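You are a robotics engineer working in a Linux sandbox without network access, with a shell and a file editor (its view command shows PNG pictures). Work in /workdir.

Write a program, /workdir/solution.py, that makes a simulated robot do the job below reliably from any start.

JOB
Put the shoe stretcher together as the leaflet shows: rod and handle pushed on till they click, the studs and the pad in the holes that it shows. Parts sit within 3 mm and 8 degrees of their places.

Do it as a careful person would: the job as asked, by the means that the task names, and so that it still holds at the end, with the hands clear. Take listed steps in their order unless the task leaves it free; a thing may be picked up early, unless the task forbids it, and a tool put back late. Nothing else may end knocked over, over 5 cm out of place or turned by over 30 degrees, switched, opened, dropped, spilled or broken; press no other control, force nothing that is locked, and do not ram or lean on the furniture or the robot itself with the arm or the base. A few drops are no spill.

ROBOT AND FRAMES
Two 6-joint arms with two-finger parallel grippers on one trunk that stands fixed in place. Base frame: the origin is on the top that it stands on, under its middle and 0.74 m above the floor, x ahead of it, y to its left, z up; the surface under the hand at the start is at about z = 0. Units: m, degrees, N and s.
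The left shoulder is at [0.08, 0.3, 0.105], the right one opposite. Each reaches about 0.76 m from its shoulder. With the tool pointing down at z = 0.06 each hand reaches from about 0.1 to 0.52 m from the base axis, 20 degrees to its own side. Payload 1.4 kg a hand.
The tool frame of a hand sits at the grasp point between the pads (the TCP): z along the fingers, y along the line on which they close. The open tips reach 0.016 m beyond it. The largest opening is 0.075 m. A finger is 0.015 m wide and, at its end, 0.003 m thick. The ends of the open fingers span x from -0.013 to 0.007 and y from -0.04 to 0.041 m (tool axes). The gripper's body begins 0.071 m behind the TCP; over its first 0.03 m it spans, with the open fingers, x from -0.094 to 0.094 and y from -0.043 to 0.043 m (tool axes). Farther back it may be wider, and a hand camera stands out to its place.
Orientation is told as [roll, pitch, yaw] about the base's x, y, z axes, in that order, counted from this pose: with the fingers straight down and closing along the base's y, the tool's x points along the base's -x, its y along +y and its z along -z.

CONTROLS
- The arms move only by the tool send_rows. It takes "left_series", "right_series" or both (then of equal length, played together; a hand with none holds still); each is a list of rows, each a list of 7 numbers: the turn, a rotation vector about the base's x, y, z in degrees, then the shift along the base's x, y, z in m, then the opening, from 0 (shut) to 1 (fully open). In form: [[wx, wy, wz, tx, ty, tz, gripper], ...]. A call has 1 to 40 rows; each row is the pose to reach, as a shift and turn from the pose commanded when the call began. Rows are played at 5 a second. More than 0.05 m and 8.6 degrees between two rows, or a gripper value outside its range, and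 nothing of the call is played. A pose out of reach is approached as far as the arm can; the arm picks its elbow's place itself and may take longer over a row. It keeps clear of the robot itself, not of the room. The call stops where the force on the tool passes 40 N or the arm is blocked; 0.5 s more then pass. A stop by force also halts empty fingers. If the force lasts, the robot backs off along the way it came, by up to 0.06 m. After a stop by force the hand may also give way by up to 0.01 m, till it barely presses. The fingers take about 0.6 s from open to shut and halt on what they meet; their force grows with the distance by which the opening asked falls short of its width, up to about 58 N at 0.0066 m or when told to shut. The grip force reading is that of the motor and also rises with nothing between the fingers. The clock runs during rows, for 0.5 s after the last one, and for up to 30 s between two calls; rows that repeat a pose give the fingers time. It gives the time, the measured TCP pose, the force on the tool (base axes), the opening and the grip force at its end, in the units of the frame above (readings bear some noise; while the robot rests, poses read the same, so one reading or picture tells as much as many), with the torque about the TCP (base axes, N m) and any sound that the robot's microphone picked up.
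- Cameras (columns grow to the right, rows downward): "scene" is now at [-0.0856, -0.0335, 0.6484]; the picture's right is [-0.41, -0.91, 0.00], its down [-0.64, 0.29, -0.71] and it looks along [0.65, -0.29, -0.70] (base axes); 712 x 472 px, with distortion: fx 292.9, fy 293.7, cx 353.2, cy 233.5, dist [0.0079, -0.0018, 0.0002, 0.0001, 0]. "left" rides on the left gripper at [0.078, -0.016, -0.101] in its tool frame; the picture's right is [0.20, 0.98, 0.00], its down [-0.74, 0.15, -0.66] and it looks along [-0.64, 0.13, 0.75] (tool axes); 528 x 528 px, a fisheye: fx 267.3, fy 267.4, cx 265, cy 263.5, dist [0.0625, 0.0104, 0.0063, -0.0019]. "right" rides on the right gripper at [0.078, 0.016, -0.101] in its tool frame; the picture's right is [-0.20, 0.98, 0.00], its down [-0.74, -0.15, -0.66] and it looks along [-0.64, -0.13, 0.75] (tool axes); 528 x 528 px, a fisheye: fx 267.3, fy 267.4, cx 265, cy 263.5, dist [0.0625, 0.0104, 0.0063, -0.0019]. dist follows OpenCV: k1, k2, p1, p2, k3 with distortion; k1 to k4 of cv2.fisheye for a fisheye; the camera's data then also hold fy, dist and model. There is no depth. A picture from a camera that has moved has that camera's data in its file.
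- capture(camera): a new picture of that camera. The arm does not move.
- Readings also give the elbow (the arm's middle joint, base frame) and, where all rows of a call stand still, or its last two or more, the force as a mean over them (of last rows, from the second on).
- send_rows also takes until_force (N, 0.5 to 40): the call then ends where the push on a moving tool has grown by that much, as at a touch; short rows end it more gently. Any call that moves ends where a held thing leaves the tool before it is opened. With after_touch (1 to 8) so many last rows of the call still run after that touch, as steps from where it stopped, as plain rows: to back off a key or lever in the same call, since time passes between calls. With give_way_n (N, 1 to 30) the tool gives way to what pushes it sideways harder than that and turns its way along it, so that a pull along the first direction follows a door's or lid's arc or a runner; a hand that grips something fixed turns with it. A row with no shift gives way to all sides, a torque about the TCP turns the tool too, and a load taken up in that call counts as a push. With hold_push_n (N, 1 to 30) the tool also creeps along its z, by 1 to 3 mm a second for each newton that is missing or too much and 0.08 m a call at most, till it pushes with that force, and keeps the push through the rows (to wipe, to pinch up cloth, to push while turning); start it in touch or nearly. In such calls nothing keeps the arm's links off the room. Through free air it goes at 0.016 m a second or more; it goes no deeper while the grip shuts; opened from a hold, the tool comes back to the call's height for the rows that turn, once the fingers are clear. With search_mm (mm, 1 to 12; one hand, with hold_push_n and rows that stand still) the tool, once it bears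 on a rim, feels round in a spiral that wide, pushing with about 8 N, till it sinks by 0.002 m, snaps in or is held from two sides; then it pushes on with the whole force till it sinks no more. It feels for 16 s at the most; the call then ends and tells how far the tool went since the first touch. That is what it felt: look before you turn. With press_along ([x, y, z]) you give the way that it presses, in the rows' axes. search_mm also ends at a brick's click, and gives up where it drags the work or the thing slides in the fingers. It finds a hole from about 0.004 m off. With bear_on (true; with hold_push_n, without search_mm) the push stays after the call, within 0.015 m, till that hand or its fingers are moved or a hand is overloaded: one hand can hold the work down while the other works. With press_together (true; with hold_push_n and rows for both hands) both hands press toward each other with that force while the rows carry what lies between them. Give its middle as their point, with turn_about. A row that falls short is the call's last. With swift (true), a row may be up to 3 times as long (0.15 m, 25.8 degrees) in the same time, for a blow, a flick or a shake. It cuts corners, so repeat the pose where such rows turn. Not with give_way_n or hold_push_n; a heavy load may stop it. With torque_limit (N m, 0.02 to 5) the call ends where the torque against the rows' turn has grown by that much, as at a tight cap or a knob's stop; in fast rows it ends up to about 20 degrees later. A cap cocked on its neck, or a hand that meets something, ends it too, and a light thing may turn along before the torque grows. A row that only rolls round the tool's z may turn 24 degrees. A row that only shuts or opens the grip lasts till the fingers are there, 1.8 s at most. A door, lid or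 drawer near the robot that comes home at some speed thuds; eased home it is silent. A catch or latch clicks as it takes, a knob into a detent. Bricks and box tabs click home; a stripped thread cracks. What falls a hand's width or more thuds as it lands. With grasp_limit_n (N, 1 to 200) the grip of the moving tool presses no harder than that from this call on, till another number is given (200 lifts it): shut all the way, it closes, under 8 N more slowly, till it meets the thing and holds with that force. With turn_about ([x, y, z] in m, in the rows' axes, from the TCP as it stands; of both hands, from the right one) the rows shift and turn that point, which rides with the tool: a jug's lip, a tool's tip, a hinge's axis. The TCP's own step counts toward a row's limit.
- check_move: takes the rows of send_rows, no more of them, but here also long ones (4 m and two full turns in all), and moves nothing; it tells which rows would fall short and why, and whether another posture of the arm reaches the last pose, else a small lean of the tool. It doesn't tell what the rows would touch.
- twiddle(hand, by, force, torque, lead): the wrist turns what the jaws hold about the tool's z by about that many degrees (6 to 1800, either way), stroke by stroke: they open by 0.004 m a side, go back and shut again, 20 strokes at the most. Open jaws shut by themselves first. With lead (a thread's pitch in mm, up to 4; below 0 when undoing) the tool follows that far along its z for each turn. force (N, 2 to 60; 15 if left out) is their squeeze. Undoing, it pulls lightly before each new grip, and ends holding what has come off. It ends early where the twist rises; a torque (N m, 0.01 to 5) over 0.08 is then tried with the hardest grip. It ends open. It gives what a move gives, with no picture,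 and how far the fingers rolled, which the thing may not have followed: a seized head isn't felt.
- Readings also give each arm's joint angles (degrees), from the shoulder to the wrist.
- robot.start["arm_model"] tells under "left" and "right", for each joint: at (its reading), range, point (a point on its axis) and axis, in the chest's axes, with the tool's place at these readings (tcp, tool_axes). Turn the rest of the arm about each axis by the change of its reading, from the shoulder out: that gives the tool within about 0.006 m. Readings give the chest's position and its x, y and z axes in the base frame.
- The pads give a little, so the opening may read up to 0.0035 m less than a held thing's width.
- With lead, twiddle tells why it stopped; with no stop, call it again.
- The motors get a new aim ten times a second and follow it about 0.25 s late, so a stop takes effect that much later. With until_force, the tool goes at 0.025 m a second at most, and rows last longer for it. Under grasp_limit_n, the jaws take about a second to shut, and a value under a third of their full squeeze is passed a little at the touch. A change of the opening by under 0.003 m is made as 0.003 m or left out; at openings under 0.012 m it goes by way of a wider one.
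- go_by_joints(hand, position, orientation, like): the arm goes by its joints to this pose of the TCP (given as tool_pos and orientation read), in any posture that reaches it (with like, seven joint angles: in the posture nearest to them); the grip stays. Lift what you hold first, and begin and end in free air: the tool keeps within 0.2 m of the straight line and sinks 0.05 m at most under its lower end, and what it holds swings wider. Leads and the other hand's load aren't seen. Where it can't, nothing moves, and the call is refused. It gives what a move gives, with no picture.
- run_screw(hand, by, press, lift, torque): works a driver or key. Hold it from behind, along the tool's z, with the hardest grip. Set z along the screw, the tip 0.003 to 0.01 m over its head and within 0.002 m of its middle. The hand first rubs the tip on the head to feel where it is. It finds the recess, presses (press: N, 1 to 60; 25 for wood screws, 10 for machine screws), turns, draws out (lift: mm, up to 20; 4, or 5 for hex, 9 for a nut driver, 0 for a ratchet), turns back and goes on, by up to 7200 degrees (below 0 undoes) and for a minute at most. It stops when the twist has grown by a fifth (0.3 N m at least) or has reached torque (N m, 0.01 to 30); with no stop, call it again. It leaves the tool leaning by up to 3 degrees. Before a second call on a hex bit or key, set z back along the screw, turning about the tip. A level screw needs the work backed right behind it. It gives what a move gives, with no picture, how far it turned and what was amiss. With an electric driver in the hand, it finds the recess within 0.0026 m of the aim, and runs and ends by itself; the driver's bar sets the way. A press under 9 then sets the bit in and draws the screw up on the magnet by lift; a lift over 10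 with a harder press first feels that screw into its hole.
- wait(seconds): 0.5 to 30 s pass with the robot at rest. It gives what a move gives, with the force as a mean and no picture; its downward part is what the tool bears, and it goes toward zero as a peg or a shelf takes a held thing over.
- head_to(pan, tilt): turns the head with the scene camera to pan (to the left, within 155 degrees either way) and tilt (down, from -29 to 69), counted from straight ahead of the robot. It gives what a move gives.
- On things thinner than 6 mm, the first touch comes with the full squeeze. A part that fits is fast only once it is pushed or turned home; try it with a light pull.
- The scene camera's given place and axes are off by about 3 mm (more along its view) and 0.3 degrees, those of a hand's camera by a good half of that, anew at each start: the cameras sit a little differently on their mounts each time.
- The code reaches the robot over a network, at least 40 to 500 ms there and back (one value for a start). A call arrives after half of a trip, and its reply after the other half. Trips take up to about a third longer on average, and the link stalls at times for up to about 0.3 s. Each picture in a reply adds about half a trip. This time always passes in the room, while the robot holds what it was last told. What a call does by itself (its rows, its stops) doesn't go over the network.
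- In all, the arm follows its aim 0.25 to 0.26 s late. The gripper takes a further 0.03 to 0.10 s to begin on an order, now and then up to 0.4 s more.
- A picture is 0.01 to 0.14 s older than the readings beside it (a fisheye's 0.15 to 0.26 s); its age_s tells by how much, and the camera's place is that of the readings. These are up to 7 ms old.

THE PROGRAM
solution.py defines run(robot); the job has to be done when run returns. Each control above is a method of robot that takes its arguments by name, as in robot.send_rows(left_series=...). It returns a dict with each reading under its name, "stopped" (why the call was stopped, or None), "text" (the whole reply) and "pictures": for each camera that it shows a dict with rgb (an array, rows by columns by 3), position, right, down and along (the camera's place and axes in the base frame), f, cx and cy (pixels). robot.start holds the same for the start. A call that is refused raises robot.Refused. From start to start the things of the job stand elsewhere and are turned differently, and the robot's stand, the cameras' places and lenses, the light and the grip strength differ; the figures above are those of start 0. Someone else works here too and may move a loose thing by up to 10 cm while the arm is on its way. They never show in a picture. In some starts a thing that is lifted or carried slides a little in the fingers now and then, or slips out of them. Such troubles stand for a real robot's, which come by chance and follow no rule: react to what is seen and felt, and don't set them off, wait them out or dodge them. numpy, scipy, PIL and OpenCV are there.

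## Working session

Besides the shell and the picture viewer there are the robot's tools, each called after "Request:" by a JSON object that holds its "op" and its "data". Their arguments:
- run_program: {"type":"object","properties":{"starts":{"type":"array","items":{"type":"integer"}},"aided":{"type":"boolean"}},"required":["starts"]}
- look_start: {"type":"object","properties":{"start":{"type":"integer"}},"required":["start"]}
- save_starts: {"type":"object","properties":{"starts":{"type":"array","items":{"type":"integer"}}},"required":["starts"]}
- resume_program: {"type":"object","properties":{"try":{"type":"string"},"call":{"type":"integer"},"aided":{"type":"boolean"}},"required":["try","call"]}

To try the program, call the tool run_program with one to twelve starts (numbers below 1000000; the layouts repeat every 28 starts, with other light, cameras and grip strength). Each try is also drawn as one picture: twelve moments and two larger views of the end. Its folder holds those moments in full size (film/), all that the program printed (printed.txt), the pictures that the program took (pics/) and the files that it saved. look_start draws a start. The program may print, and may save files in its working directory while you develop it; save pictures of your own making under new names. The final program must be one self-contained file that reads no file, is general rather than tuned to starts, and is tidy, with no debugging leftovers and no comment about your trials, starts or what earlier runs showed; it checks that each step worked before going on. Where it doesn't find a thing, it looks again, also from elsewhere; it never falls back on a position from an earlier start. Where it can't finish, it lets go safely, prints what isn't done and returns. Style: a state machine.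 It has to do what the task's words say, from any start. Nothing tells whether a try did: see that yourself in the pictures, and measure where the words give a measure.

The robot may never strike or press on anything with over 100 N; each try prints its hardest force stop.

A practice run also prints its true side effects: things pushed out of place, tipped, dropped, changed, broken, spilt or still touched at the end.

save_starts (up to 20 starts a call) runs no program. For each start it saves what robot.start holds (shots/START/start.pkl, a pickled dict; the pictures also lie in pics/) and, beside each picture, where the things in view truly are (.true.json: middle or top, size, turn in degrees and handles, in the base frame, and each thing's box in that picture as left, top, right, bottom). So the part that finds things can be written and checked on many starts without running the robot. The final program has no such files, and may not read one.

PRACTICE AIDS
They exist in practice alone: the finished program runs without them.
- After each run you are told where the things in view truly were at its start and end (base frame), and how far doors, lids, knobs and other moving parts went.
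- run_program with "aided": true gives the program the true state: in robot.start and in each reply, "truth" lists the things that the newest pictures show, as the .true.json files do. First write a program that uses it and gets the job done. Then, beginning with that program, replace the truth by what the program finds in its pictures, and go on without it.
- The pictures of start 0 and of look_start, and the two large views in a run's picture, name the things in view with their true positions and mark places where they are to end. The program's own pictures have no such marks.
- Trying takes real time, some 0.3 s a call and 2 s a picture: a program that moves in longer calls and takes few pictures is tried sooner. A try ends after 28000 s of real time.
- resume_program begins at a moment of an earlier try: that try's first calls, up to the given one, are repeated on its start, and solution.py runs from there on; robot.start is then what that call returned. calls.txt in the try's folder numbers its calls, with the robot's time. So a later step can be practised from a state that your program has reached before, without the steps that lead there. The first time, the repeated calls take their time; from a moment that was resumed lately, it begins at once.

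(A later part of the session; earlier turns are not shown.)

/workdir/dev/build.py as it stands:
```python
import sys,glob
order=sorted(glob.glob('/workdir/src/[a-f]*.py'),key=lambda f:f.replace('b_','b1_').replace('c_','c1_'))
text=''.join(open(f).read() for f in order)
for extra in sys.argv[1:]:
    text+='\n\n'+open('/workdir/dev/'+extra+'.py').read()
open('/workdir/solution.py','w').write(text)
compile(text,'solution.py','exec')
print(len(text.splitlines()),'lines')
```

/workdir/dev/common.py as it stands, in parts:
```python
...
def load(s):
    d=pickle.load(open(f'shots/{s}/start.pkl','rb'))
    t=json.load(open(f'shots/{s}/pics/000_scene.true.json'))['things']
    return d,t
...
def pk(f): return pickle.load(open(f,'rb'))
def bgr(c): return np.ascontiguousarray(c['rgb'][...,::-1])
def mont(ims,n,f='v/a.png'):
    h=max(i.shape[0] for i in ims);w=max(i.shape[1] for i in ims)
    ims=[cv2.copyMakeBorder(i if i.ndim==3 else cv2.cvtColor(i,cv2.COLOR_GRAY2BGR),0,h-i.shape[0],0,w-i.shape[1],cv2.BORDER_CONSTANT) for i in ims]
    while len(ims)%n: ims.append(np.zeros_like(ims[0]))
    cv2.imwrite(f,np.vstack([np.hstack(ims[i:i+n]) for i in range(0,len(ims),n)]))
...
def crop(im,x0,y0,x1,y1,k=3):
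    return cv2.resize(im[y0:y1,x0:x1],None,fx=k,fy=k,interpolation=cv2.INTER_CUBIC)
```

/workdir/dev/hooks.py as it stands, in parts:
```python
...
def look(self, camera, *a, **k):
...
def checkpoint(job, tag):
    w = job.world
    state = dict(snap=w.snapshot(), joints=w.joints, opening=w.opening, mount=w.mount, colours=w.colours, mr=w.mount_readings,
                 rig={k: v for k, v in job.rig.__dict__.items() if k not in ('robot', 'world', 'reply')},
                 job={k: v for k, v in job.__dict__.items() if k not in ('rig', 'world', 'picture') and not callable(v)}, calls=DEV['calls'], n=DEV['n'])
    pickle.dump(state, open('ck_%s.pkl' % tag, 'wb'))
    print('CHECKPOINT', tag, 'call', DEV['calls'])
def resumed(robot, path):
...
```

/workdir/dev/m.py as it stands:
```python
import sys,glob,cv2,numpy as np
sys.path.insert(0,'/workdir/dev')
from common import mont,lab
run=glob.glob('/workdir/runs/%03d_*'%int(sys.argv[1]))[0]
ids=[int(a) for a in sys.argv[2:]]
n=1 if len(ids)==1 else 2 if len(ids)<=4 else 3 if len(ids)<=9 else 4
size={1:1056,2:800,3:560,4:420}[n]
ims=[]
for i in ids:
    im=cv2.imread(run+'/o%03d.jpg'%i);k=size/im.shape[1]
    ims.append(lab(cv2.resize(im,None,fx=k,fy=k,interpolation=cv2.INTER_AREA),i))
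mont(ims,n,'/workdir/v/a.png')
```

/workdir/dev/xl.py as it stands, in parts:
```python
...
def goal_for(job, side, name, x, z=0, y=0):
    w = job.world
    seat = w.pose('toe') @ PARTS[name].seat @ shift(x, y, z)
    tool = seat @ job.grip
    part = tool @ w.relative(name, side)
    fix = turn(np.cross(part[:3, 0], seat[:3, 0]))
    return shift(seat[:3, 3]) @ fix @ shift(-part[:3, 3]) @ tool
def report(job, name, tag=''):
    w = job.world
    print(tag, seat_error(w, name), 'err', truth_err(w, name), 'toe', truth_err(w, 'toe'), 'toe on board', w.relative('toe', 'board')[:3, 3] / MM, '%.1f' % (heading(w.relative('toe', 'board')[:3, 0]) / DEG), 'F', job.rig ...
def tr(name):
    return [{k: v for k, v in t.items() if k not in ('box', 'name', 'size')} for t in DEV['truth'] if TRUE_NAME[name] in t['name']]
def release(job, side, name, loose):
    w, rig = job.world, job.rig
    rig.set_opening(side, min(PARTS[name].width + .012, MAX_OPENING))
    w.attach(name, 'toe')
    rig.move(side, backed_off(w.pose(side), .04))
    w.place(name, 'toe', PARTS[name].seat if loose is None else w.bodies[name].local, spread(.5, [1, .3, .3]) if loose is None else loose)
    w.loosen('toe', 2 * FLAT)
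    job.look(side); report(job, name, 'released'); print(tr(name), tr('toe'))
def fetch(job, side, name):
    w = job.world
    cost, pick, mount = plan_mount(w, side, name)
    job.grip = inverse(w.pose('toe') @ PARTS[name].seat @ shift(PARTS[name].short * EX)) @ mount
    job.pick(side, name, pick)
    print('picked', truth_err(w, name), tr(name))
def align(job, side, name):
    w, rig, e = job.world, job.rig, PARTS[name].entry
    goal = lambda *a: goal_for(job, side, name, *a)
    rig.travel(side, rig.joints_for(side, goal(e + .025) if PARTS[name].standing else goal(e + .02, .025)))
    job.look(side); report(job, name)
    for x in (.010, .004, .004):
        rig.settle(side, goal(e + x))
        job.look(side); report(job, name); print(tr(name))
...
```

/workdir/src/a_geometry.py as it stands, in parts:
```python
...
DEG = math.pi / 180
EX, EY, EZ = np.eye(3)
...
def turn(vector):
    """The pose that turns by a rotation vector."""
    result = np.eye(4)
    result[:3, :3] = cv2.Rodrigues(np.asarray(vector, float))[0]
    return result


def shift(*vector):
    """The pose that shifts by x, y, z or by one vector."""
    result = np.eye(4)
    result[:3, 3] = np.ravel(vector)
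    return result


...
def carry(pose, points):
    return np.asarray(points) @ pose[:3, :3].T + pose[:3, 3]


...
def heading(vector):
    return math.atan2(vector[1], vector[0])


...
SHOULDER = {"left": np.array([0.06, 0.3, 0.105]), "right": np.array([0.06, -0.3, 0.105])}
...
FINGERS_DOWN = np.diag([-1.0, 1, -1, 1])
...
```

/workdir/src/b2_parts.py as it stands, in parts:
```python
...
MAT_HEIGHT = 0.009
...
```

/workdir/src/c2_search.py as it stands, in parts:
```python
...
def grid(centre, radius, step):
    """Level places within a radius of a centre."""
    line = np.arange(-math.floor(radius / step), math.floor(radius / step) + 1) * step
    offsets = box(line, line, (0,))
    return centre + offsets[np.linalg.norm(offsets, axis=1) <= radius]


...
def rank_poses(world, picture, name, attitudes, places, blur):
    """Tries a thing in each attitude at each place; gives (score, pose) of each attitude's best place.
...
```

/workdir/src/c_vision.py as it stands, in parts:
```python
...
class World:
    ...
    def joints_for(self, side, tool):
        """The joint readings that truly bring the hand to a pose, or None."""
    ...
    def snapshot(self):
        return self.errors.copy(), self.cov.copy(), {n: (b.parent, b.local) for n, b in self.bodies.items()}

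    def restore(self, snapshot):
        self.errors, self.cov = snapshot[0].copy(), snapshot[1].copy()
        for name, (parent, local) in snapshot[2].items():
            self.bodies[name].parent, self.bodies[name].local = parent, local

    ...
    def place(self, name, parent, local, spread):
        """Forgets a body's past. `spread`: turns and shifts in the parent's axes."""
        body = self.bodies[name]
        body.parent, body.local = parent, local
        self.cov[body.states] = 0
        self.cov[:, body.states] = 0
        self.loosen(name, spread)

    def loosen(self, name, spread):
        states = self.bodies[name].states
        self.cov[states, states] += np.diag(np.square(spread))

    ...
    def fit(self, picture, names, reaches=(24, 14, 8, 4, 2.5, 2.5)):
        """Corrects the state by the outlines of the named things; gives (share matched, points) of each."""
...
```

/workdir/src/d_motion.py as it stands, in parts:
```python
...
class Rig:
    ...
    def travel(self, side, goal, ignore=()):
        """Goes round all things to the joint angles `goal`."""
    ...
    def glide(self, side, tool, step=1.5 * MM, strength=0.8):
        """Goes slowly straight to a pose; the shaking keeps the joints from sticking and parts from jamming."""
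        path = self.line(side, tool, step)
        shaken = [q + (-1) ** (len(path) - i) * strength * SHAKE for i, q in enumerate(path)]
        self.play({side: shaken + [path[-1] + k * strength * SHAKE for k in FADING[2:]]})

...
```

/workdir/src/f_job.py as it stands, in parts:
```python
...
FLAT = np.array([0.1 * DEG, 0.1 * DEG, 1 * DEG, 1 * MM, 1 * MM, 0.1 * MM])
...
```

Request:
{"op": "resume_program", "data": {"try": "013_start6", "call": 55, "aided": true}}

```text
start 6: the program ran to its end; ended at 200 s after 36 calls; force stops 0; side effects: ss spacer is still touched; picture: runs/015_start6/film.png
truly, at the start (base frame, m): stretcher toe block middle [0.351, -0.082, 0.031], turned 127.0 degrees; length spacer middle [0.45, -0.378, 0.035], turned -45.0 degrees; stretcher heel block middle [0.65, -0.306, 0.032], turned 9.0 degrees; bunion stud middle [0.156, -0.113, 0.032], turned -45.0 degrees; bunion stud middle [0.19, -0.147, 0.032], turned -45.0 degrees; bunion stud middle [0.223, -0.181, 0.032], turned -45.0 degrees; instep pad middle [0.216, -0.088, 0.032], turned -45.0 degrees; stretcher rod middle [0.344, -0.272, 0.033], turned -135.0 degrees; parts rack middle [0.361, -0.276, 0.021], turned -45.0 degrees; shoe stretcher project board middle [0.424, -0.212, 0.005], turned -45.0 degrees; shoe stretcher leaflet middle [0.611, -0.002, 0.133], turned -45.0 degrees
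truly, at the end (base frame, m): stretcher toe block middle [0.34, -0.072, 0.031], turned 116.0 degrees; length spacer middle [0.411, -0.146, 0.033], turned -45.0 degrees; stretcher heel block middle [0.65, -0.306, 0.032], turned 9.0 degrees; bunion stud middle [0.156, -0.113, 0.032], turned -45.0 degrees; bunion stud middle [0.19, -0.147, 0.032], turned -45.0 degrees; bunion stud middle [0.224, -0.181, 0.032], turned -45.0 degrees; instep pad middle [0.216, -0.089, 0.032], turned -45.0 degrees; stretcher rod middle [0.427, -0.163, 0.033], turned -136.0 degrees; shoe stretcher project board middle [0.424, -0.212, 0.005], turned -45.0 degrees; parts rack middle [0.361, -0.276, 0.021], turned -45.0 degrees; shoe stretcher leaflet middle [0.611, -0.002, 0.133], turned -45.0 degrees
ook 31 [81] right board 1.00/111 rack 0.00/63 leaflet 1.00/51 rod 0.51/78 spacer 0.66/53
 at [120.6  -2.1  -0.1] tilt [-0.4 -0.1] err [ 2.8 -5.7 -0.2] toe [ 1.8 -6.3 -0.3] toe on board [-72.4  38.9  23.8] -0.8 F [-0.2, 0.5, 0.3] [0.0, -0.6, -1.0]
[{'centre': [0.497, -0.238, 0.033], 'yaw': -46.0, 'tilt': 6, 'foot_top_z': [0.02, 0.047]}]
  look 32 [83] right board 1.00/113 rack 0.00/62 leaflet 1.00/53 rod 0.57/77 spacer 0.89/53
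 at [120.5  -0.    1.7] tilt [-0.1 -0.1] err [ 2.7 -6.4 -0.4] toe [ 1.8 -6.2 -0.3] toe on board [-72.4  38.9  23.8] -0.8 F [0.2, 0.1, -0.1] [1.3, -1.2, -0.3]
[{'centre': [0.499, -0.236, 0.035], 'yaw': -46.0, 'tilt': 6, 'foot_top_z': [0.022, 0.049]}]
CHECKPOINT aligned call 83
  look 33 [85] right board 1.00/111 rack 0.00/63 leaflet 1.00/54 rod 0.34/79 spacer 0.70/53
0.108 at [108.4  -1.3   0. ] tilt [-0.3  0.1] err [ 3.3 -5.8 -1. ] toe [ 2.5 -6.8 -0.3] toe on board [-72.4  39.1  23.8] -0.8 F [-0.6, -1.5, -0.9] [0.4, -0.3, -0.9]
[{'centre': [0.489, -0.228, 0.034], 'yaw': -46.0, 'tilt': 7, 'foot_top_z': [0.02, 0.047]}] [{'centre': [0.345, -0.076, 0.031], 'yaw': 63.0, 'tilt': 90, 'foot_top_z': [0.009, 0.053]}]
  look 34 [87] right board 1.00/112 rack 0.00/62 leaflet 1.00/57 rod 0.41/79 spacer 0.64/53
0.09 at [93.6 -1.4 -1.4] tilt [-0.9  0.9] err [ 2.  -5.5 -0.2] toe [ 3.1 -7.5 -0.3] toe on board [-72.4  38.7  23.8] -0.1 F [-0.5, -0.2, 0.2] [0.6, -0.9, -0.7]
[{'centre': [0.48, -0.218, 0.032], 'yaw': -46.0, 'tilt': 7, 'foot_top_z': [0.019, 0.046]}] [{'centre': [0.344, -0.076, 0.031], 'yaw': 134.0, 'tilt': 90, 'foot_top_z': [0.009, 0.054]}]
  look 35 [89] right board 1.00/101 rack 0.00/63 leaflet 1.00/66 toe 0.69/70 rod 0.57/138 spacer 0.62/53
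0.05 at [55.5 -1.1  0.3] tilt [0.3 0.1] err [ 3.2 -6.4  0.1] toe [ 2.8 -6.8 -0.3] toe on board [-76.9  38.9  23.8] -0.4 F [-1.7, -1.5, -1.4] [0.4, -0.9, -0.7]
[{'centre': [0.45, -0.186, 0.033], 'yaw': -45.0, 'tilt': 7, 'foot_top_z': [0.02, 0.047]}] [{'centre': [0.341, -0.073, 0.031], 'yaw': 20.0, 'tilt': 90, 'foot_top_z': [0.009, 0.053]}]
  look 36 [91] right board 1.00/102 rack 0.00/62 leaflet 0.97/66 toe 0.63/115 rod 1.00/35 spacer 0.77/22
0 at [ 1.1 -0.1 -0.3] tilt [0.7 0.6] err [ 3.8 -5.8 -0.6] toe [ 3.4 -5.8  0.1] toe on board [-77.9  38.9  23.7] -1.1 F [-0.3, 0.1, -0.6] [0.6, -0.1, -0.7]
[{'centre': [0.411, -0.146, 0.033], 'yaw': -45.0, 'tilt': 7, 'foot_top_z': [0.019, 0.046]}] [{'centre': [0.34, -0.072, 0.031], 'yaw': 116.0, 'tilt': 90, 'foot_top_z': [0.009, 0.053]}]
CHECKPOINT entered call 91
```

```bash
cd /workdir && head -32 runs/015_start6/printed.txt; python3 dev/m.py 15 26 32 34 36; cat > dev/t21.py <<'E'
exec(open('dev/load.py').read())
ims=[]
for i in (26,32):
    p=pk('runs/015_start6/p%03d.pkl'%i)
    ims.append(crop(bgr(p['reply']['pictures']['right'])[::-1,::-1],200,240,360,400,5))
mont(ims,2,'v/b.png')
E
python3 dev/t21.py
```

```text
  look 22 [61] right board 1.00/116 rack 0.00/77 leaflet 1.00/70 toe 0.86/65 rod 0.89/133 spacer 0.78/9 right 0.99/87
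released at [ 0.   0.5 -0.1] tilt [-0.2  0. ] err [ 2.  -6.1 -0.1] toe [ 1.8 -6.5 -0.2] toe on board [-72.9  38.6  23.9] -0.8 F [1.3, 0.7, -0.5] [0.9, -0.5, -0.7]
[{'centre': [0.433, -0.168, 0.033], 'yaw': -136.0, 'tilt': 90, 'foot_top_z': [0.024, 0.042]}] [{'centre': [0.345, -0.077, 0.031], 'yaw': 115.0, 'tilt': 90, 'foot_top_z': [0.009, 0.053]}]
CHECKPOINT rod call 61
  look 23 [64] right board 0.82/143 rack 0.89/108 heel 0.46/97 spacer 0.86/36 handle 1.00/32 right 0.99/113
  look 24 [66] right board 0.89/131 rack 0.91/105 heel 0.50/102 spacer 0.85/40 handle 0.89/38 right 0.99/111
  look 25 [68] right board 0.97/121 rack 0.92/107 heel 0.49/94 spacer 0.93/43 handle 0.94/34 right 1.00/111
  look 26 [70] right board 0.99/114 rack 0.92/104 heel 0.54/71 spacer 0.75/48 handle 1.00/36 right 0.95/111
   approach miss [0.8 0.4 1.2] [-0.  -0.   0.3]
  look 27 [72] right board 0.99/116 rack 0.91/105 heel 0.55/69 spacer 0.73/48 handle 1.00/34 right 0.94/111
   approach miss [-0.8  0.  -0.3] [ 0.  -0.1  0. ]
   closed 0.0228 50.2
  look 28 [75] right board 0.99/136 rack 0.94/108 heel 0.53/92 spacer 0.95/62
picked [ 2.  -6.8 -0.5] [{'centre': [0.448, -0.378, 0.057], 'yaw': -45.0, 'tilt': 6, 'foot_top_z': [0.044, 0.071]}]
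  look 29 [77] right board 1.00/114 rack 0.00/72 leaflet 1.00/52 heel 0.62/45 rod 0.46/99 spacer 0.92/62
 at [138.6  -0.5  30.9] tilt [-0.   0.4] err [ 3.2 -6.4 -1. ] toe [ 1.9 -6.4 -0.3] toe on board [-72.4  38.7  23.8] -0.8 F [-2.9, -0.1, -0.6] [1.2, -0.3, -1.3]
  look 30 [79] right board 1.00/112 rack 0.00/62 leaflet 1.00/53 rod 0.36/74 spacer 0.59/54
 at [125.5   1.2  -0.9] tilt [ 0.3 -0.1] err [ 3.5 -6.6 -1.1] toe [ 1.8 -6.4 -0.3] toe on board [-72.4  38.8  23.8] -0.8 F [1.5, 0.6, 0.0] [1.2, -0.4, -1.3]
[{'centre': [0.503, -0.238, 0.033], 'yaw': -45.0, 'tilt': 7, 'foot_top_z': [0.019, 0.046]}]
  look 31 [81] right board 1.00/111 rack 0.00/63 leaflet 1.00/51 rod 0.51/78 spacer 0.66/53
 at [120.6  -2.1  -0.1] tilt [-0.4 -0.1] err [ 2.8 -5.7 -0.2] toe [ 1.8 -6.3 -0.3] toe on board [-72.4  38.9  23.8] -0.8 F [-0.2, 0.5, 0.3] [0.0, -0.6, -1.0]
[{'centre': [0.497, -0.238, 0.033], 'yaw': -46.0, 'tilt': 6, 'foot_top_z': [0.02, 0.047]}]
  look 32 [83] right board 1.00/113 rack 0.00/62 leaflet 1.00/53 rod 0.57/77 spacer 0.89/53
 at [120.5  -0.    1.7] tilt [-0.1 -0.1] err [ 2.7 -6.4 -0.4] toe [ 1.8 -6.2 -0.3] toe on board [-72.4  38.9  23.8] -0.8 F [0.2, 0.1, -0.1] [1.3, -1.2, -0.3]
[{'centre': [0.499, -0.236, 0.035], 'yaw': -46.0, 'tilt': 6, 'foot_top_z': [0.022, 0.049]}]
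CHECKPOINT aligned call 83
  look 33 [85] right board 1.00/111 rack 0.00/63 leaflet 1.00/54 rod 0.34/79 spacer 0.70/53
0.108 at [108.4  -1.3   0. ] tilt [-0.3  0.1] err [ 3.3 -5.8 -1. ] toe [ 2.5 -6.8 -0.3] toe on board [-72.4  39.1  23.8] -0.8 F [-0.6, -1.5, -0.9] [0.4, -0.3, -0.9]
[{'centre': [0.489, -0.228, 0.034], 'yaw': -46.0, 'tilt': 7, 'foot_top_z': [0.02, 0.047]}] [{'centre': [0.345, -0.076, 0.031], 'yaw': 63.0, 'tilt': 90, 'foot_top_z': [0.009, 0.053]}]
  look 34 [87] right board 1.00/112 rack 0.00/62 leaflet 1.00/57 rod 0.41/79 spacer 0.64/53
0.09 at [93.6 -1.4 -1.4] tilt [-0.9  0.9] err [ 2.  -5.5 -0.2] toe [ 3.1 -7.5 -0.3] toe on board [-72.4  38.7  23.8] -0.1 F [-0.5, -0.2, 0.2] [0.6, -0.9, -0.7]
[{'centre': [0.48, -0.218, 0.032], 'yaw': -46.0, 'tilt': 7, 'foot_top_z': [0.019, 0.046]}] [{'centre': [0.344, -0.076, 0.031], 'yaw': 134.0, 'tilt': 90, 'foot_top_z': [0.009, 0.054]}]
```

View /workdir/v/a.png

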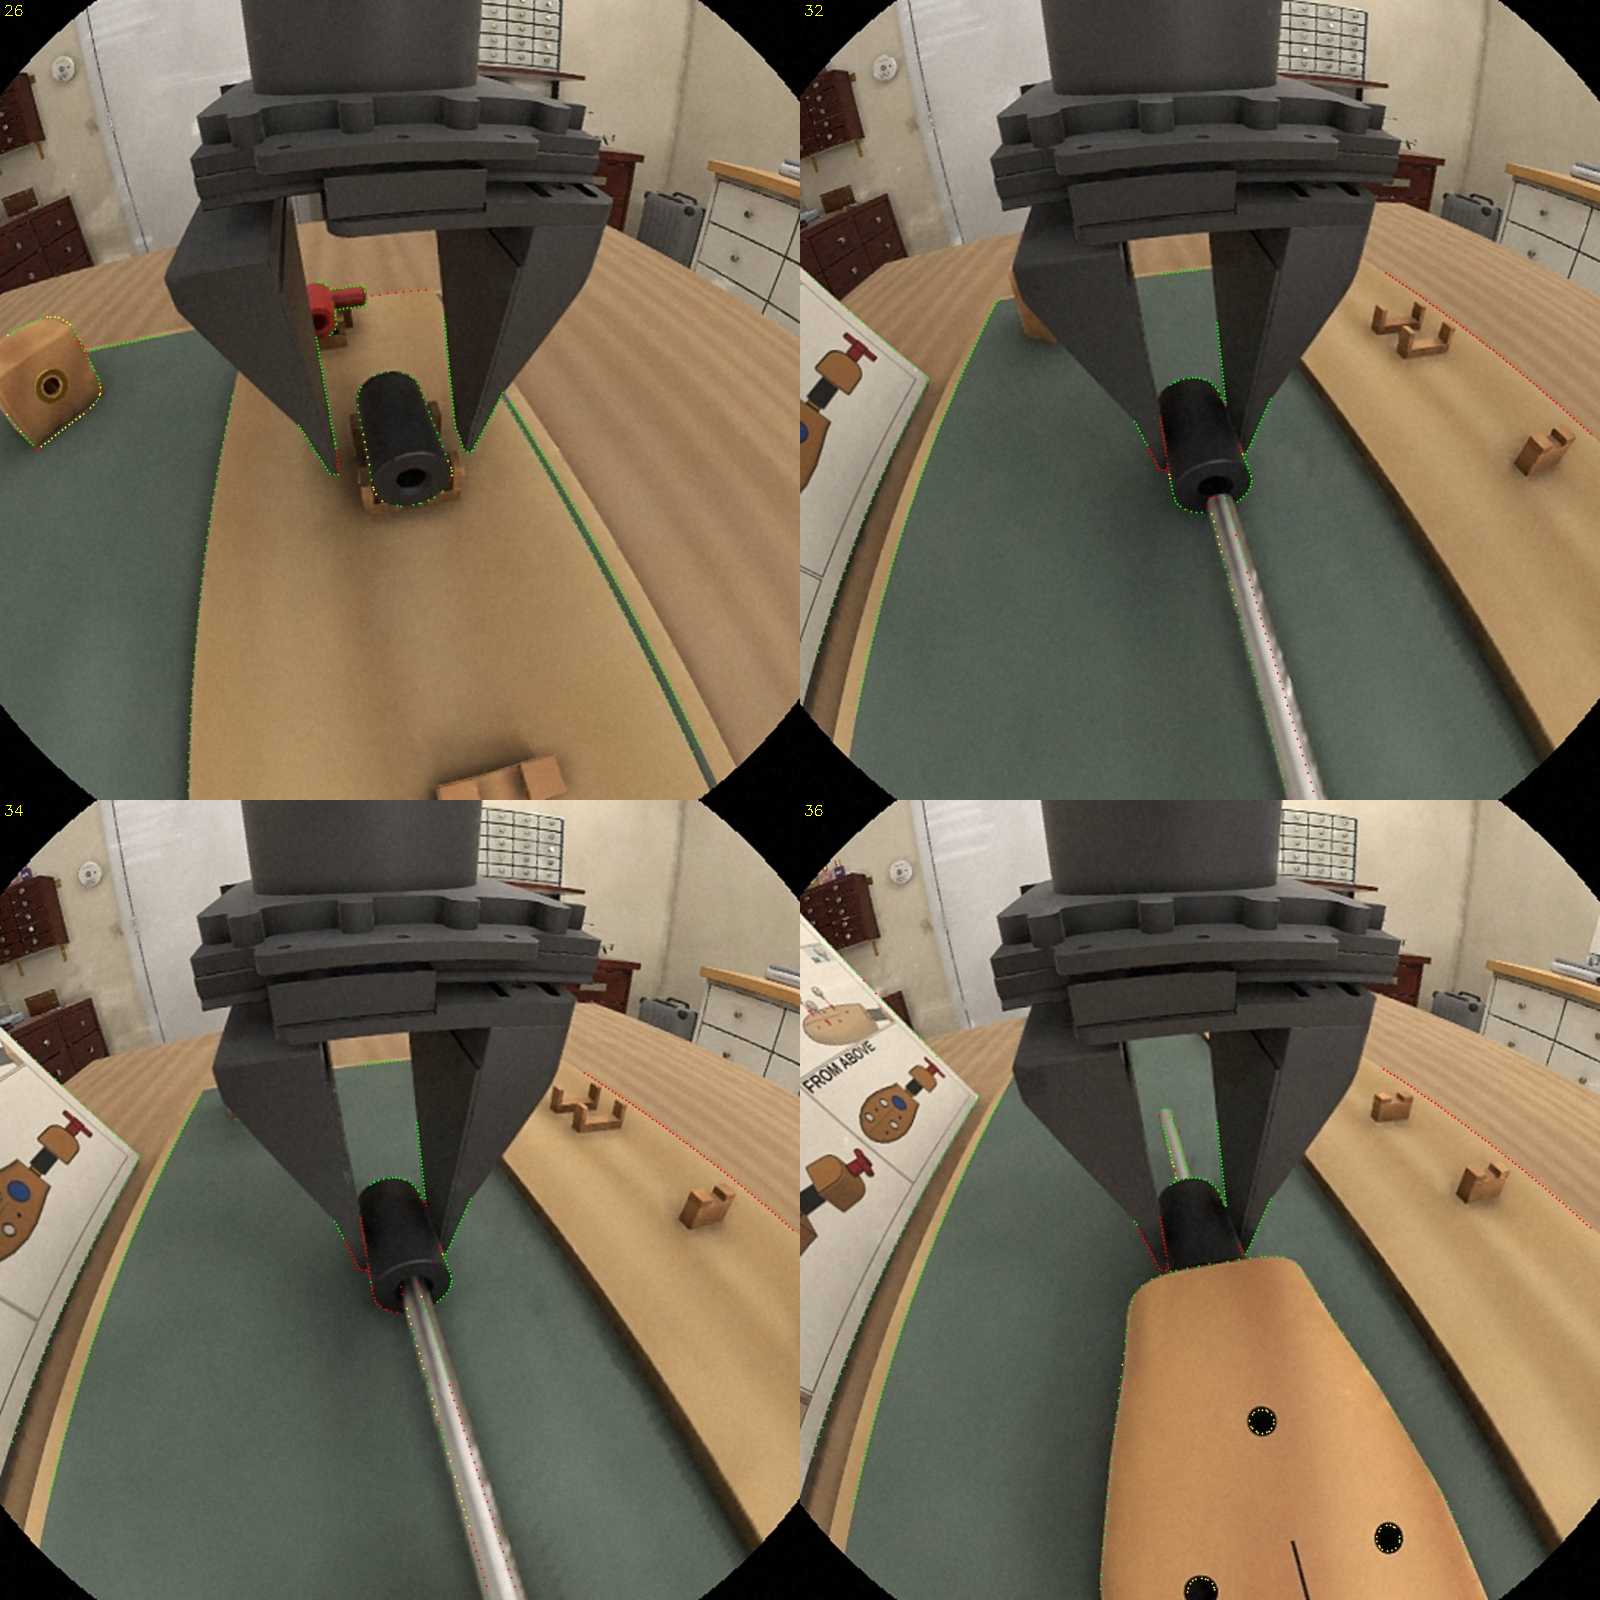

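View /workdir/v/b.png

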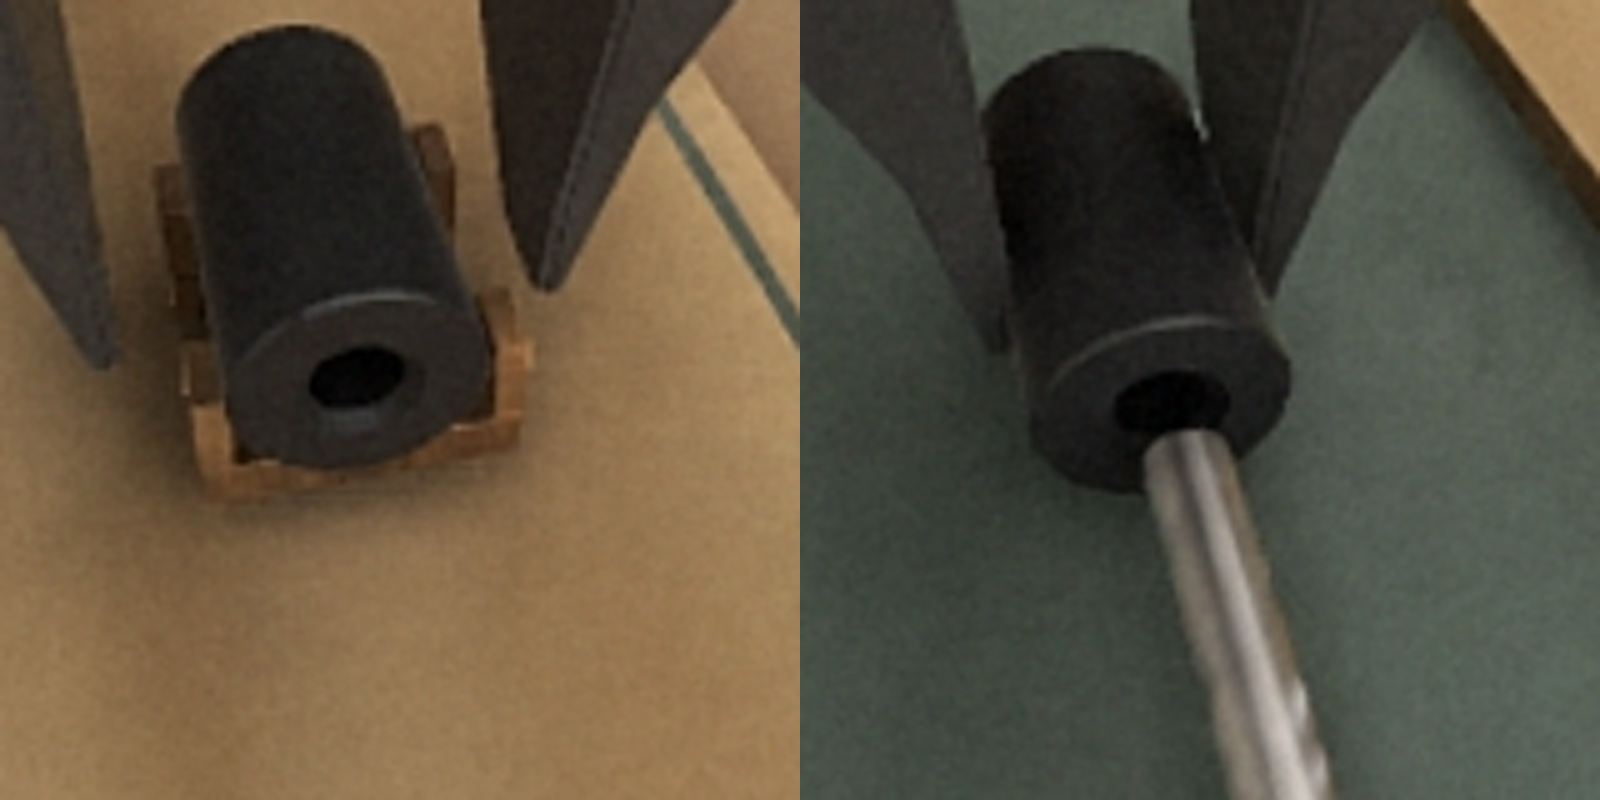

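```bash
cd /workdir && cat >> dev/xl.py <<'E'
def resolve_heel(job):
    w, pic = job.world, job.picture
    centre = carry(w.pose('heel'), (.0275, 0, 0)) * [1, 1, 0] + MAT_HEIGHT * EZ
    ranked = rank_poses(w, pic, 'heel', [turn(EZ * a * DEG) @ shift(-0.0275, 0, 0.024) for a in range(0, 360, 15)], grid(centre, .025, .003), .003)
    snap = w.snapshot(); res = []
    for score, pose in ranked[:8]:
        w.place('heel', None, pose, FLAT * [1, 1, 8, 3, 3, 1])
        r = w.fit(pic, ['heel'])['heel']
        res.append((r[0], w.pose('heel'))); print('  hyp %.0f yaw %.0f -> %.0f share %.2f/%d' % (score, heading(pose[:3, 0]) / DEG, heading(w.pose('heel')[:3, 0]) / DEG, *r))
        w.restore(snap)
    w.place('heel', None, max(res, key=lambda e: e[0])[1], FLAT * [1, 1, 4, 3, 3, 1])
E
cat > dev/x4.py <<'E'
def run(robot):
    job = resumed(robot, '/workdir/runs/015_start6/ck_entered.pkl'); w = job.world; rig = job.rig
    release(job, 'right', 'spacer', None)
    c = carry(w.pose('heel'), (.0275, 0, 0))
    yaw = heading(c - SHOULDER['right'])
    tool = shift(c) @ turn(yaw * EZ) @ turn(-30 * DEG * EY) @ FINGERS_DOWN @ shift(-.02, 0, -.11)
    rig.travel('right', rig.joints_for('right', tool))
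    job.look('right'); resolve_heel(job); job.look('right')
    checkpoint(job, 'spacer')
    fetch(job, 'right', 'heel')
    align(job, 'right', 'heel')
    checkpoint(job, 'aligned')
    for x in (.066, .04, 0):
        rig.glide('right', goal_for(job, 'right', 'heel', x), .002)
        w.loosen('toe', FLAT)
        job.look('right'); report(job, 'heel', x); print(tr('heel'), tr('toe'))
    release(job, 'right', 'heel', None)
    checkpoint(job, 'heel')
    fetch(job, 'right', 'handle')
    align(job, 'right', 'handle')
    checkpoint(job, 'aligned2')
    for x in (.012, 0):
        rig.glide('right', goal_for(job, 'right', 'handle', x), .002)
        w.loosen('toe', FLAT)
        job.look('right'); report(job, 'handle', x); print(tr('handle'), tr('toe'))
    checkpoint(job, 'entered')
E
python3 dev/build.py hooks xl x4
```

```text
1454 lines
```

Request:
{"op": "resume_program", "data": {"try": "015_start6", "call": 91, "aided": true}}

```text
start 6: the program crashed; ended at 294 s after 42 calls; force stops 0; side effects: none; picture: runs/016_start6/film.png
truly, at the start (base frame, m): stretcher toe block middle [0.351, -0.082, 0.031], turned 127.0 degrees; length spacer middle [0.45, -0.378, 0.035], turned -45.0 degrees; stretcher heel block middle [0.65, -0.306, 0.032], turned 9.0 degrees; bunion stud middle [0.156, -0.113, 0.032], turned -45.0 degrees; bunion stud middle [0.19, -0.147, 0.032], turned -45.0 degrees; bunion stud middle [0.223, -0.181, 0.032], turned -45.0 degrees; instep pad middle [0.216, -0.088, 0.032], turned -45.0 degrees; stretcher rod middle [0.344, -0.272, 0.033], turned -135.0 degrees; parts rack middle [0.361, -0.276, 0.021], turned -45.0 degrees; shoe stretcher project board middle [0.424, -0.212, 0.005], turned -45.0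 degrees; shoe stretcher leaflet middle [0.611, -0.002, 0.133], turned -45.0 degrees
truly, at the end (base frame, m): stretcher toe block middle [0.323, -0.052, 0.031], turned 134.0 degrees; length spacer middle [0.395, -0.124, 0.032], turned -45.0 degrees; stretcher heel block middle [0.453, -0.183, 0.032], turned -47.0 degrees; bunion stud middle [0.156, -0.113, 0.032], turned -45.0 degrees; bunion stud middle [0.19, -0.147, 0.032], turned -45.0 degrees; bunion stud middle [0.223, -0.181, 0.032], turned -45.0 degrees; instep pad middle [0.216, -0.088, 0.032], turned -45.0 degrees; stretcher rod middle [0.412, -0.141, 0.033], turned -135.0 degrees; stretcher handle middle [0.54, -0.434, 0.034], turned 20.0 degrees; shoe stretcher project board middle [0.424, -0.212, 0.005], turned -45.0 degrees; parts rack middle [0.361, -0.276, 0.021], turned -45.0 degrees; shoe stretcher leaflet middle [0.611, -0.002, 0.133], turned -45.0 degrees
t_top_z': [0.009, 0.057]}] [{'centre': [0.34, -0.072, 0.031], 'yaw': 23.0, 'tilt': 90, 'foot_top_z': [0.009, 0.053]}]
  look 53 [127] right board 1.00/106 rack 0.03/70 leaflet 1.00/56 heel 0.68/111 rod 0.30/54 spacer 0.43/68 handle 1.00/13
0.04 at [47.7  0.9  2.3] tilt [-2.3  2. ] err [-0.8 -6.9  1.3] toe [14.5 -4.9  0.2] toe on board [-83.   40.8  23.8] -0.9 F [-0.2, -1.6, 2.1] [0.6, 0.3, -0.2]
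[{'centre': [0.478, -0.213, 0.033], 'yaw': -48.0, 'tilt': 2, 'foot_top_z': [0.009, 0.057]}] [{'centre': [0.33, -0.061, 0.031], 'yaw': -45.0, 'tilt': 90, 'foot_top_z': [0.009, 0.053]}]
  look 54 [129] right board 1.00/107 rack 0.01/67 leaflet 0.94/67 toe 0.10/51 heel 0.62/84 spacer 0.12/69 handle 0.92/12
0 at [8.7 0.6 2.3] tilt [0.2 2. ] err [-1.1 -6.9  1.5] toe [25.6 -2.7  0.1] toe on board [-83.2  43.3  23.6] -1.4 F [-0.1, -1.1, 0.7] [0.7, -0.4, -0.8]
[{'centre': [0.453, -0.183, 0.033], 'yaw': -46.0, 'tilt': 2, 'foot_top_z': [0.009, 0.057]}] [{'centre': [0.323, -0.052, 0.031], 'yaw': -45.0, 'tilt': 90, 'foot_top_z': [0.009, 0.053]}]
  look 55 [132] right board 1.00/110 rack 0.01/70 leaflet 0.98/48 toe 0.02/109 heel 0.86/97 spacer 0.00/43 handle 0.93/27 right 0.92/112
released at [1.8 0.  0.2] tilt [-0.1 -0.3] err [ 2.3 -6.4 -0.2] toe [35.9 -1.1  0.3] toe on board [-73.   44.5  24. ] -1.5 F [0.5, -0.2, -0.4] [0.4, 0.2, -0.5]
[{'centre': [0.453, -0.183, 0.032], 'yaw': -47.0, 'tilt': 0, 'foot_top_z': [0.009, 0.055]}] [{'centre': [0.323, -0.052, 0.031], 'yaw': 134.0, 'tilt': 90, 'foot_top_z': [0.009, 0.053]}]
CHECKPOINT heel call 132
Traceback (most recent call last):
  File "solution.py", line 1447, in run
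    fetch(job, 'right', 'handle')
    ~~~~~^^^^^^^^^^^^^^^^^^^^^^^^
  File "solution.py", line 1399, in fetch
    job.pick(side, name, pick)
    ~~~~~~~~^^^^^^^^^^^^^^^^^^
  File "solution.py", line 1289, in pick
    self.approach(side, lambda: self.lying(name) @ grip)
    ~~~~~~~~~~~~~^^^^^^^^^^^^^^^^^^^^^^^^^^^^^^^^^^^^^^^
  File "solution.py", line 1256, in approach
    rig.travel(side, rig.joints_for(side, backed_off(goal(), HOVER)))
    ~~~~~~~~~~^^^^^^^^^^^^^^^^^^^^^^^^^^^^^^^^^^^^^^^^^^^^^^^^^^^^^^^
  File "solution.py", line 1023, in travel
    raise Trouble(f"no free way for the {side} hand")
<run_path>.Trouble: no free way for the right hand
```

```bash
cd /workdir && cut -c1-230 runs/016_start6/printed.txt
```

```text
  look 37 [94] right board 1.00/96 rack 0.00/71 leaflet 1.00/47 toe 0.94/95 rod 0.80/44 spacer 0.94/54 right 0.86/112
released at [ 1.1 -0.1  0.1] tilt [0.3 0.1] err [ 3.1 -6.5  0.6] toe [ 2.7 -6.3  0.2] toe on board [-78.5  38.3  23.7] -1.1 F [-0.3, -0.7, 0.2] [0.9, -0.3, -0.4]
[{'centre': [0.411, -0.146, 0.032], 'yaw': -46.0, 'tilt': 7, 'foot_top_z': [0.019, 0.046]}] [{'centre': [0.34, -0.072, 0.031], 'yaw': 133.0, 'tilt': 90, 'foot_top_z': [0.009, 0.053]}]
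  look 38 [96] right board 0.79/131 rack 0.03/33 leaflet 0.88/57 heel 0.28/132 handle 0.98/53 right 1.00/112
  hyp 295 yaw 0 -> 7 share 0.88/134
  hyp 274 yaw 15 -> 7 share 0.89/134
  hyp 256 yaw 180 -> -174 share 0.56/131
  hyp 217 yaw 90 -> 93 share 0.50/126
  hyp 213 yaw -90 -> -84 share 0.56/130
  hyp 213 yaw -165 -> -174 share 0.55/131
  hyp 199 yaw -75 -> -84 share 0.56/129
  hyp 193 yaw 105 -> 95 share 0.52/126
  look 39 [97] right board 0.98/125 rack 0.03/32 leaflet 0.98/56 heel 0.93/134 handle 0.98/52 right 1.00/112
CHECKPOINT spacer call 97
  look 40 [100] right board 0.98/144 rack 0.00/24 leaflet 1.00/55 heel 0.75/95 handle 1.00/34 right 1.00/111
  look 41 [102] right board 0.99/146 rack 0.00/20 leaflet 0.94/53 heel 0.53/103 handle 0.83/18 right 1.00/111
  look 42 [104] right board 0.99/141 rack 0.00/13 leaflet 0.32/44 heel 0.58/118 right 1.00/111
  look 43 [106] right board 0.99/146 leaflet 0.35/43 heel 0.47/130 right 0.98/100
   approach miss [-4.4  1.7 -3.8] [ 0.  -0.9 -0. ]
  look 44 [108] right board 0.99/138 leaflet 0.31/39 heel 0.50/132 right 1.00/101
   approach miss [-0.5  0.5  0.8] [-0.1 -0.  -0.1]
  look 45 [110] right board 0.99/141 leaflet 0.31/42 heel 0.55/130 right 0.95/106
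   approach miss [-2.   0.3 -2.6] [-0.1  0.   0. ]
  look 46 [112] right board 0.99/136 leaflet 0.30/40 heel 0.49/130 right 1.00/107
   approach miss [ 0.2 -0.8 -0.2] [-0.1 -0.1 -0.2]
   closed 0.0513 50.1
  look 47 [115] right board 0.99/147 rack 0.00/9 leaflet 0.96/55 heel 0.65/123
picked [ 1.6 -7.7  0.1] [{'centre': [0.647, -0.307, 0.052], 'yaw': 9.0, 'tilt': 1, 'foot_top_z': [0.029, 0.076]}]
  look 48 [117] right board 0.98/87 rack 0.00/73 leaflet 1.00/49 heel 0.68/123 rod 0.63/113
 at [96.7 -3.2 20.2] tilt [ 0.5 -1.2] err [ 0.1 -7.7  2.1] toe [ 1.2 -6.   0. ] toe on board [-81.6  39.   23.6] -1.2 F [2.1, 0.8, -0.5] [0.8, 0.0, -0.9]
  look 49 [119] right board 1.00/108 rack 0.02/66 leaflet 0.96/48 heel 0.65/115 rod 0.44/77 spacer 1.00/15
 at [89.4 -0.7  3. ] tilt [-0.3  1.2] err [-0.7 -7.4  1.2] toe [ 1.2 -5.9  0.1] toe on board [-81.5  39.1  23.6] -1.1 F [-3.6, -1.8, -0.4] [-0.4, -0.2, 0.2]
[{'centre': [0.506, -0.246, 0.033], 'yaw': -46.0, 'tilt': 2, 'foot_top_z': [0.009, 0.057]}]
  look 50 [121] right board 1.00/109 rack 0.00/66 leaflet 1.00/49 heel 0.69/111 rod 0.51/76 spacer 1.00/29
 at [87.1  0.1  2.8] tilt [-0.4  1.6] err [-1.1 -7.1  1.2] toe [ 1.  -5.9  0. ] toe on board [-81.7  39.1  23.6] -1.1 F [2.3, 0.7, 2.9] [0.5, -1.2, -0.2]
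[{'centre': [0.505, -0.244, 0.033], 'yaw': -47.0, 'tilt': 1, 'foot_top_z': [0.009, 0.057]}]
  look 51 [123] right board 1.00/108 rack 0.02/65 leaflet 1.00/50 heel 0.68/111 rod 0.50/74 spacer 1.00/33
 at [86.   0.4  3.2] tilt [-0.4  1.4] err [-1.  -6.8  1.5] toe [ 0.8 -5.9  0. ] toe on board [-81.9  39.2  23.6] -1.1 F [0.2, -1.0, 2.0] [0.0, 0.2, -0.5]
[{'centre': [0.504, -0.243, 0.033], 'yaw': -47.0, 'tilt': 2, 'foot_top_z': [0.009, 0.057]}]
CHECKPOINT aligned call 123
  look 52 [125] right board 1.00/109 rack 0.02/65 leaflet 1.00/54 heel 0.66/109 rod 0.30/112 spacer 0.95/38 handle 1.00/6
0.066 at [73.4  4.2  2.8] tilt [1.4 1.6] err [-0.7 -7.1  1.4] toe [-0.  -1.9  0.1] toe on board [-82.8  40.8  23.7] -2.9 F [0.4, -2.4, 1.6] [0.3, 0.1, -1.2]
[{'centre': [0.496, -0.232, 0.033], 'yaw': -46.0, 'tilt': 2, 'foot_top_z': [0.009, 0.057]}] [{'centre': [0.34, -0.072, 0.031], 'yaw': 23.0, 'tilt': 90, 'foot_top_z': [0.009, 0.053]}]
  look 53 [127] right board 1.00/106 rack 0.03/70 leaflet 1.00/56 heel 0.68/111 rod 0.30/54 spacer 0.43/68 handle 1.00/13
0.04 at [47.7  0.9  2.3] tilt [-2.3  2. ] err [-0.8 -6.9  1.3] toe [14.5 -4.9  0.2] toe on board [-83.   40.8  23.8] -0.9 F [-0.2, -1.6, 2.1] [0.6, 0.3, -0.2]
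[{'centre': [0.478, -0.213, 0.033], 'yaw': -48.0, 'tilt': 2, 'foot_top_z': [0.009, 0.057]}] [{'centre': [0.33, -0.061, 0.031], 'yaw': -45.0, 'tilt': 90, 'foot_top_z': [0.009, 0.053]}]
  look 54 [129] right board 1.00/107 rack 0.01/67 leaflet 0.94/67 toe 0.10/51 heel 0.62/84 spacer 0.12/69 handle 0.92/12
0 at [8.7 0.6 2.3] tilt [0.2 2. ] err [-1.1 -6.9  1.5] toe [25.6 -2.7  0.1] toe on board [-83.2  43.3  23.6] -1.4 F [-0.1, -1.1, 0.7] [0.7, -0.4, -0.8]
[{'centre': [0.453, -0.183, 0.033], 'yaw': -46.0, 'tilt': 2, 'foot_top_z': [0.009, 0.057]}] [{'centre': [0.323, -0.052, 0.031], 'yaw': -45.0, 'tilt': 90, 'foot_top_z': [0.009, 0.053]}]
  look 55 [132] right board 1.00/110 rack 0.01/70 leaflet 0.98/48 toe 0.02/109 heel 0.86/97 spacer 0.00/43 handle 0.93/27 right 0.92/112
released at [1.8 0.  0.2] tilt [-0.1 -0.3] err [ 2.3 -6.4 -0.2] toe [35.9 -1.1  0.3] toe on board [-73.   44.5  24. ] -1.5 F [0.5, -0.2, -0.4] [0.4, 0.2, -0.5]
[{'centre': [0.453, -0.183, 0.032], 'yaw': -47.0, 'tilt': 0, 'foot_top_z': [0.009, 0.055]}] [{'centre': [0.323, -0.052, 0.031], 'yaw': 134.0, 'tilt': 90, 'foot_top_z': [0.009, 0.053]}]
CHECKPOINT heel call 132
Traceback (most recent call last):
  File "solution.py", line 1447, in run
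    fetch(job, 'right', 'handle')
    ~~~~~^^^^^^^^^^^^^^^^^^^^^^^^
  File "solution.py", line 1399, in fetch
    job.pick(side, name, pick)
    ~~~~~~~~^^^^^^^^^^^^^^^^^^
  File "solution.py", line 1289, in pick
    self.approach(side, lambda: self.lying(name) @ grip)
    ~~~~~~~~~~~~~^^^^^^^^^^^^^^^^^^^^^^^^^^^^^^^^^^^^^^^
  File "solution.py", line 1256, in approach
    rig.travel(side, rig.joints_for(side, backed_off(goal(), HOVER)))
    ~~~~~~~~~~^^^^^^^^^^^^^^^^^^^^^^^^^^^^^^^^^^^^^^^^^^^^^^^^^^^^^^^
  File "solution.py", line 1023, in travel
    raise Trouble(f"no free way for the {side} hand")
<run_path>.Trouble: no free way for the right hand
```

```bash
cd /workdir && python3 dev/m.py 16 39 46 51 55
```

```text
(no output)
```

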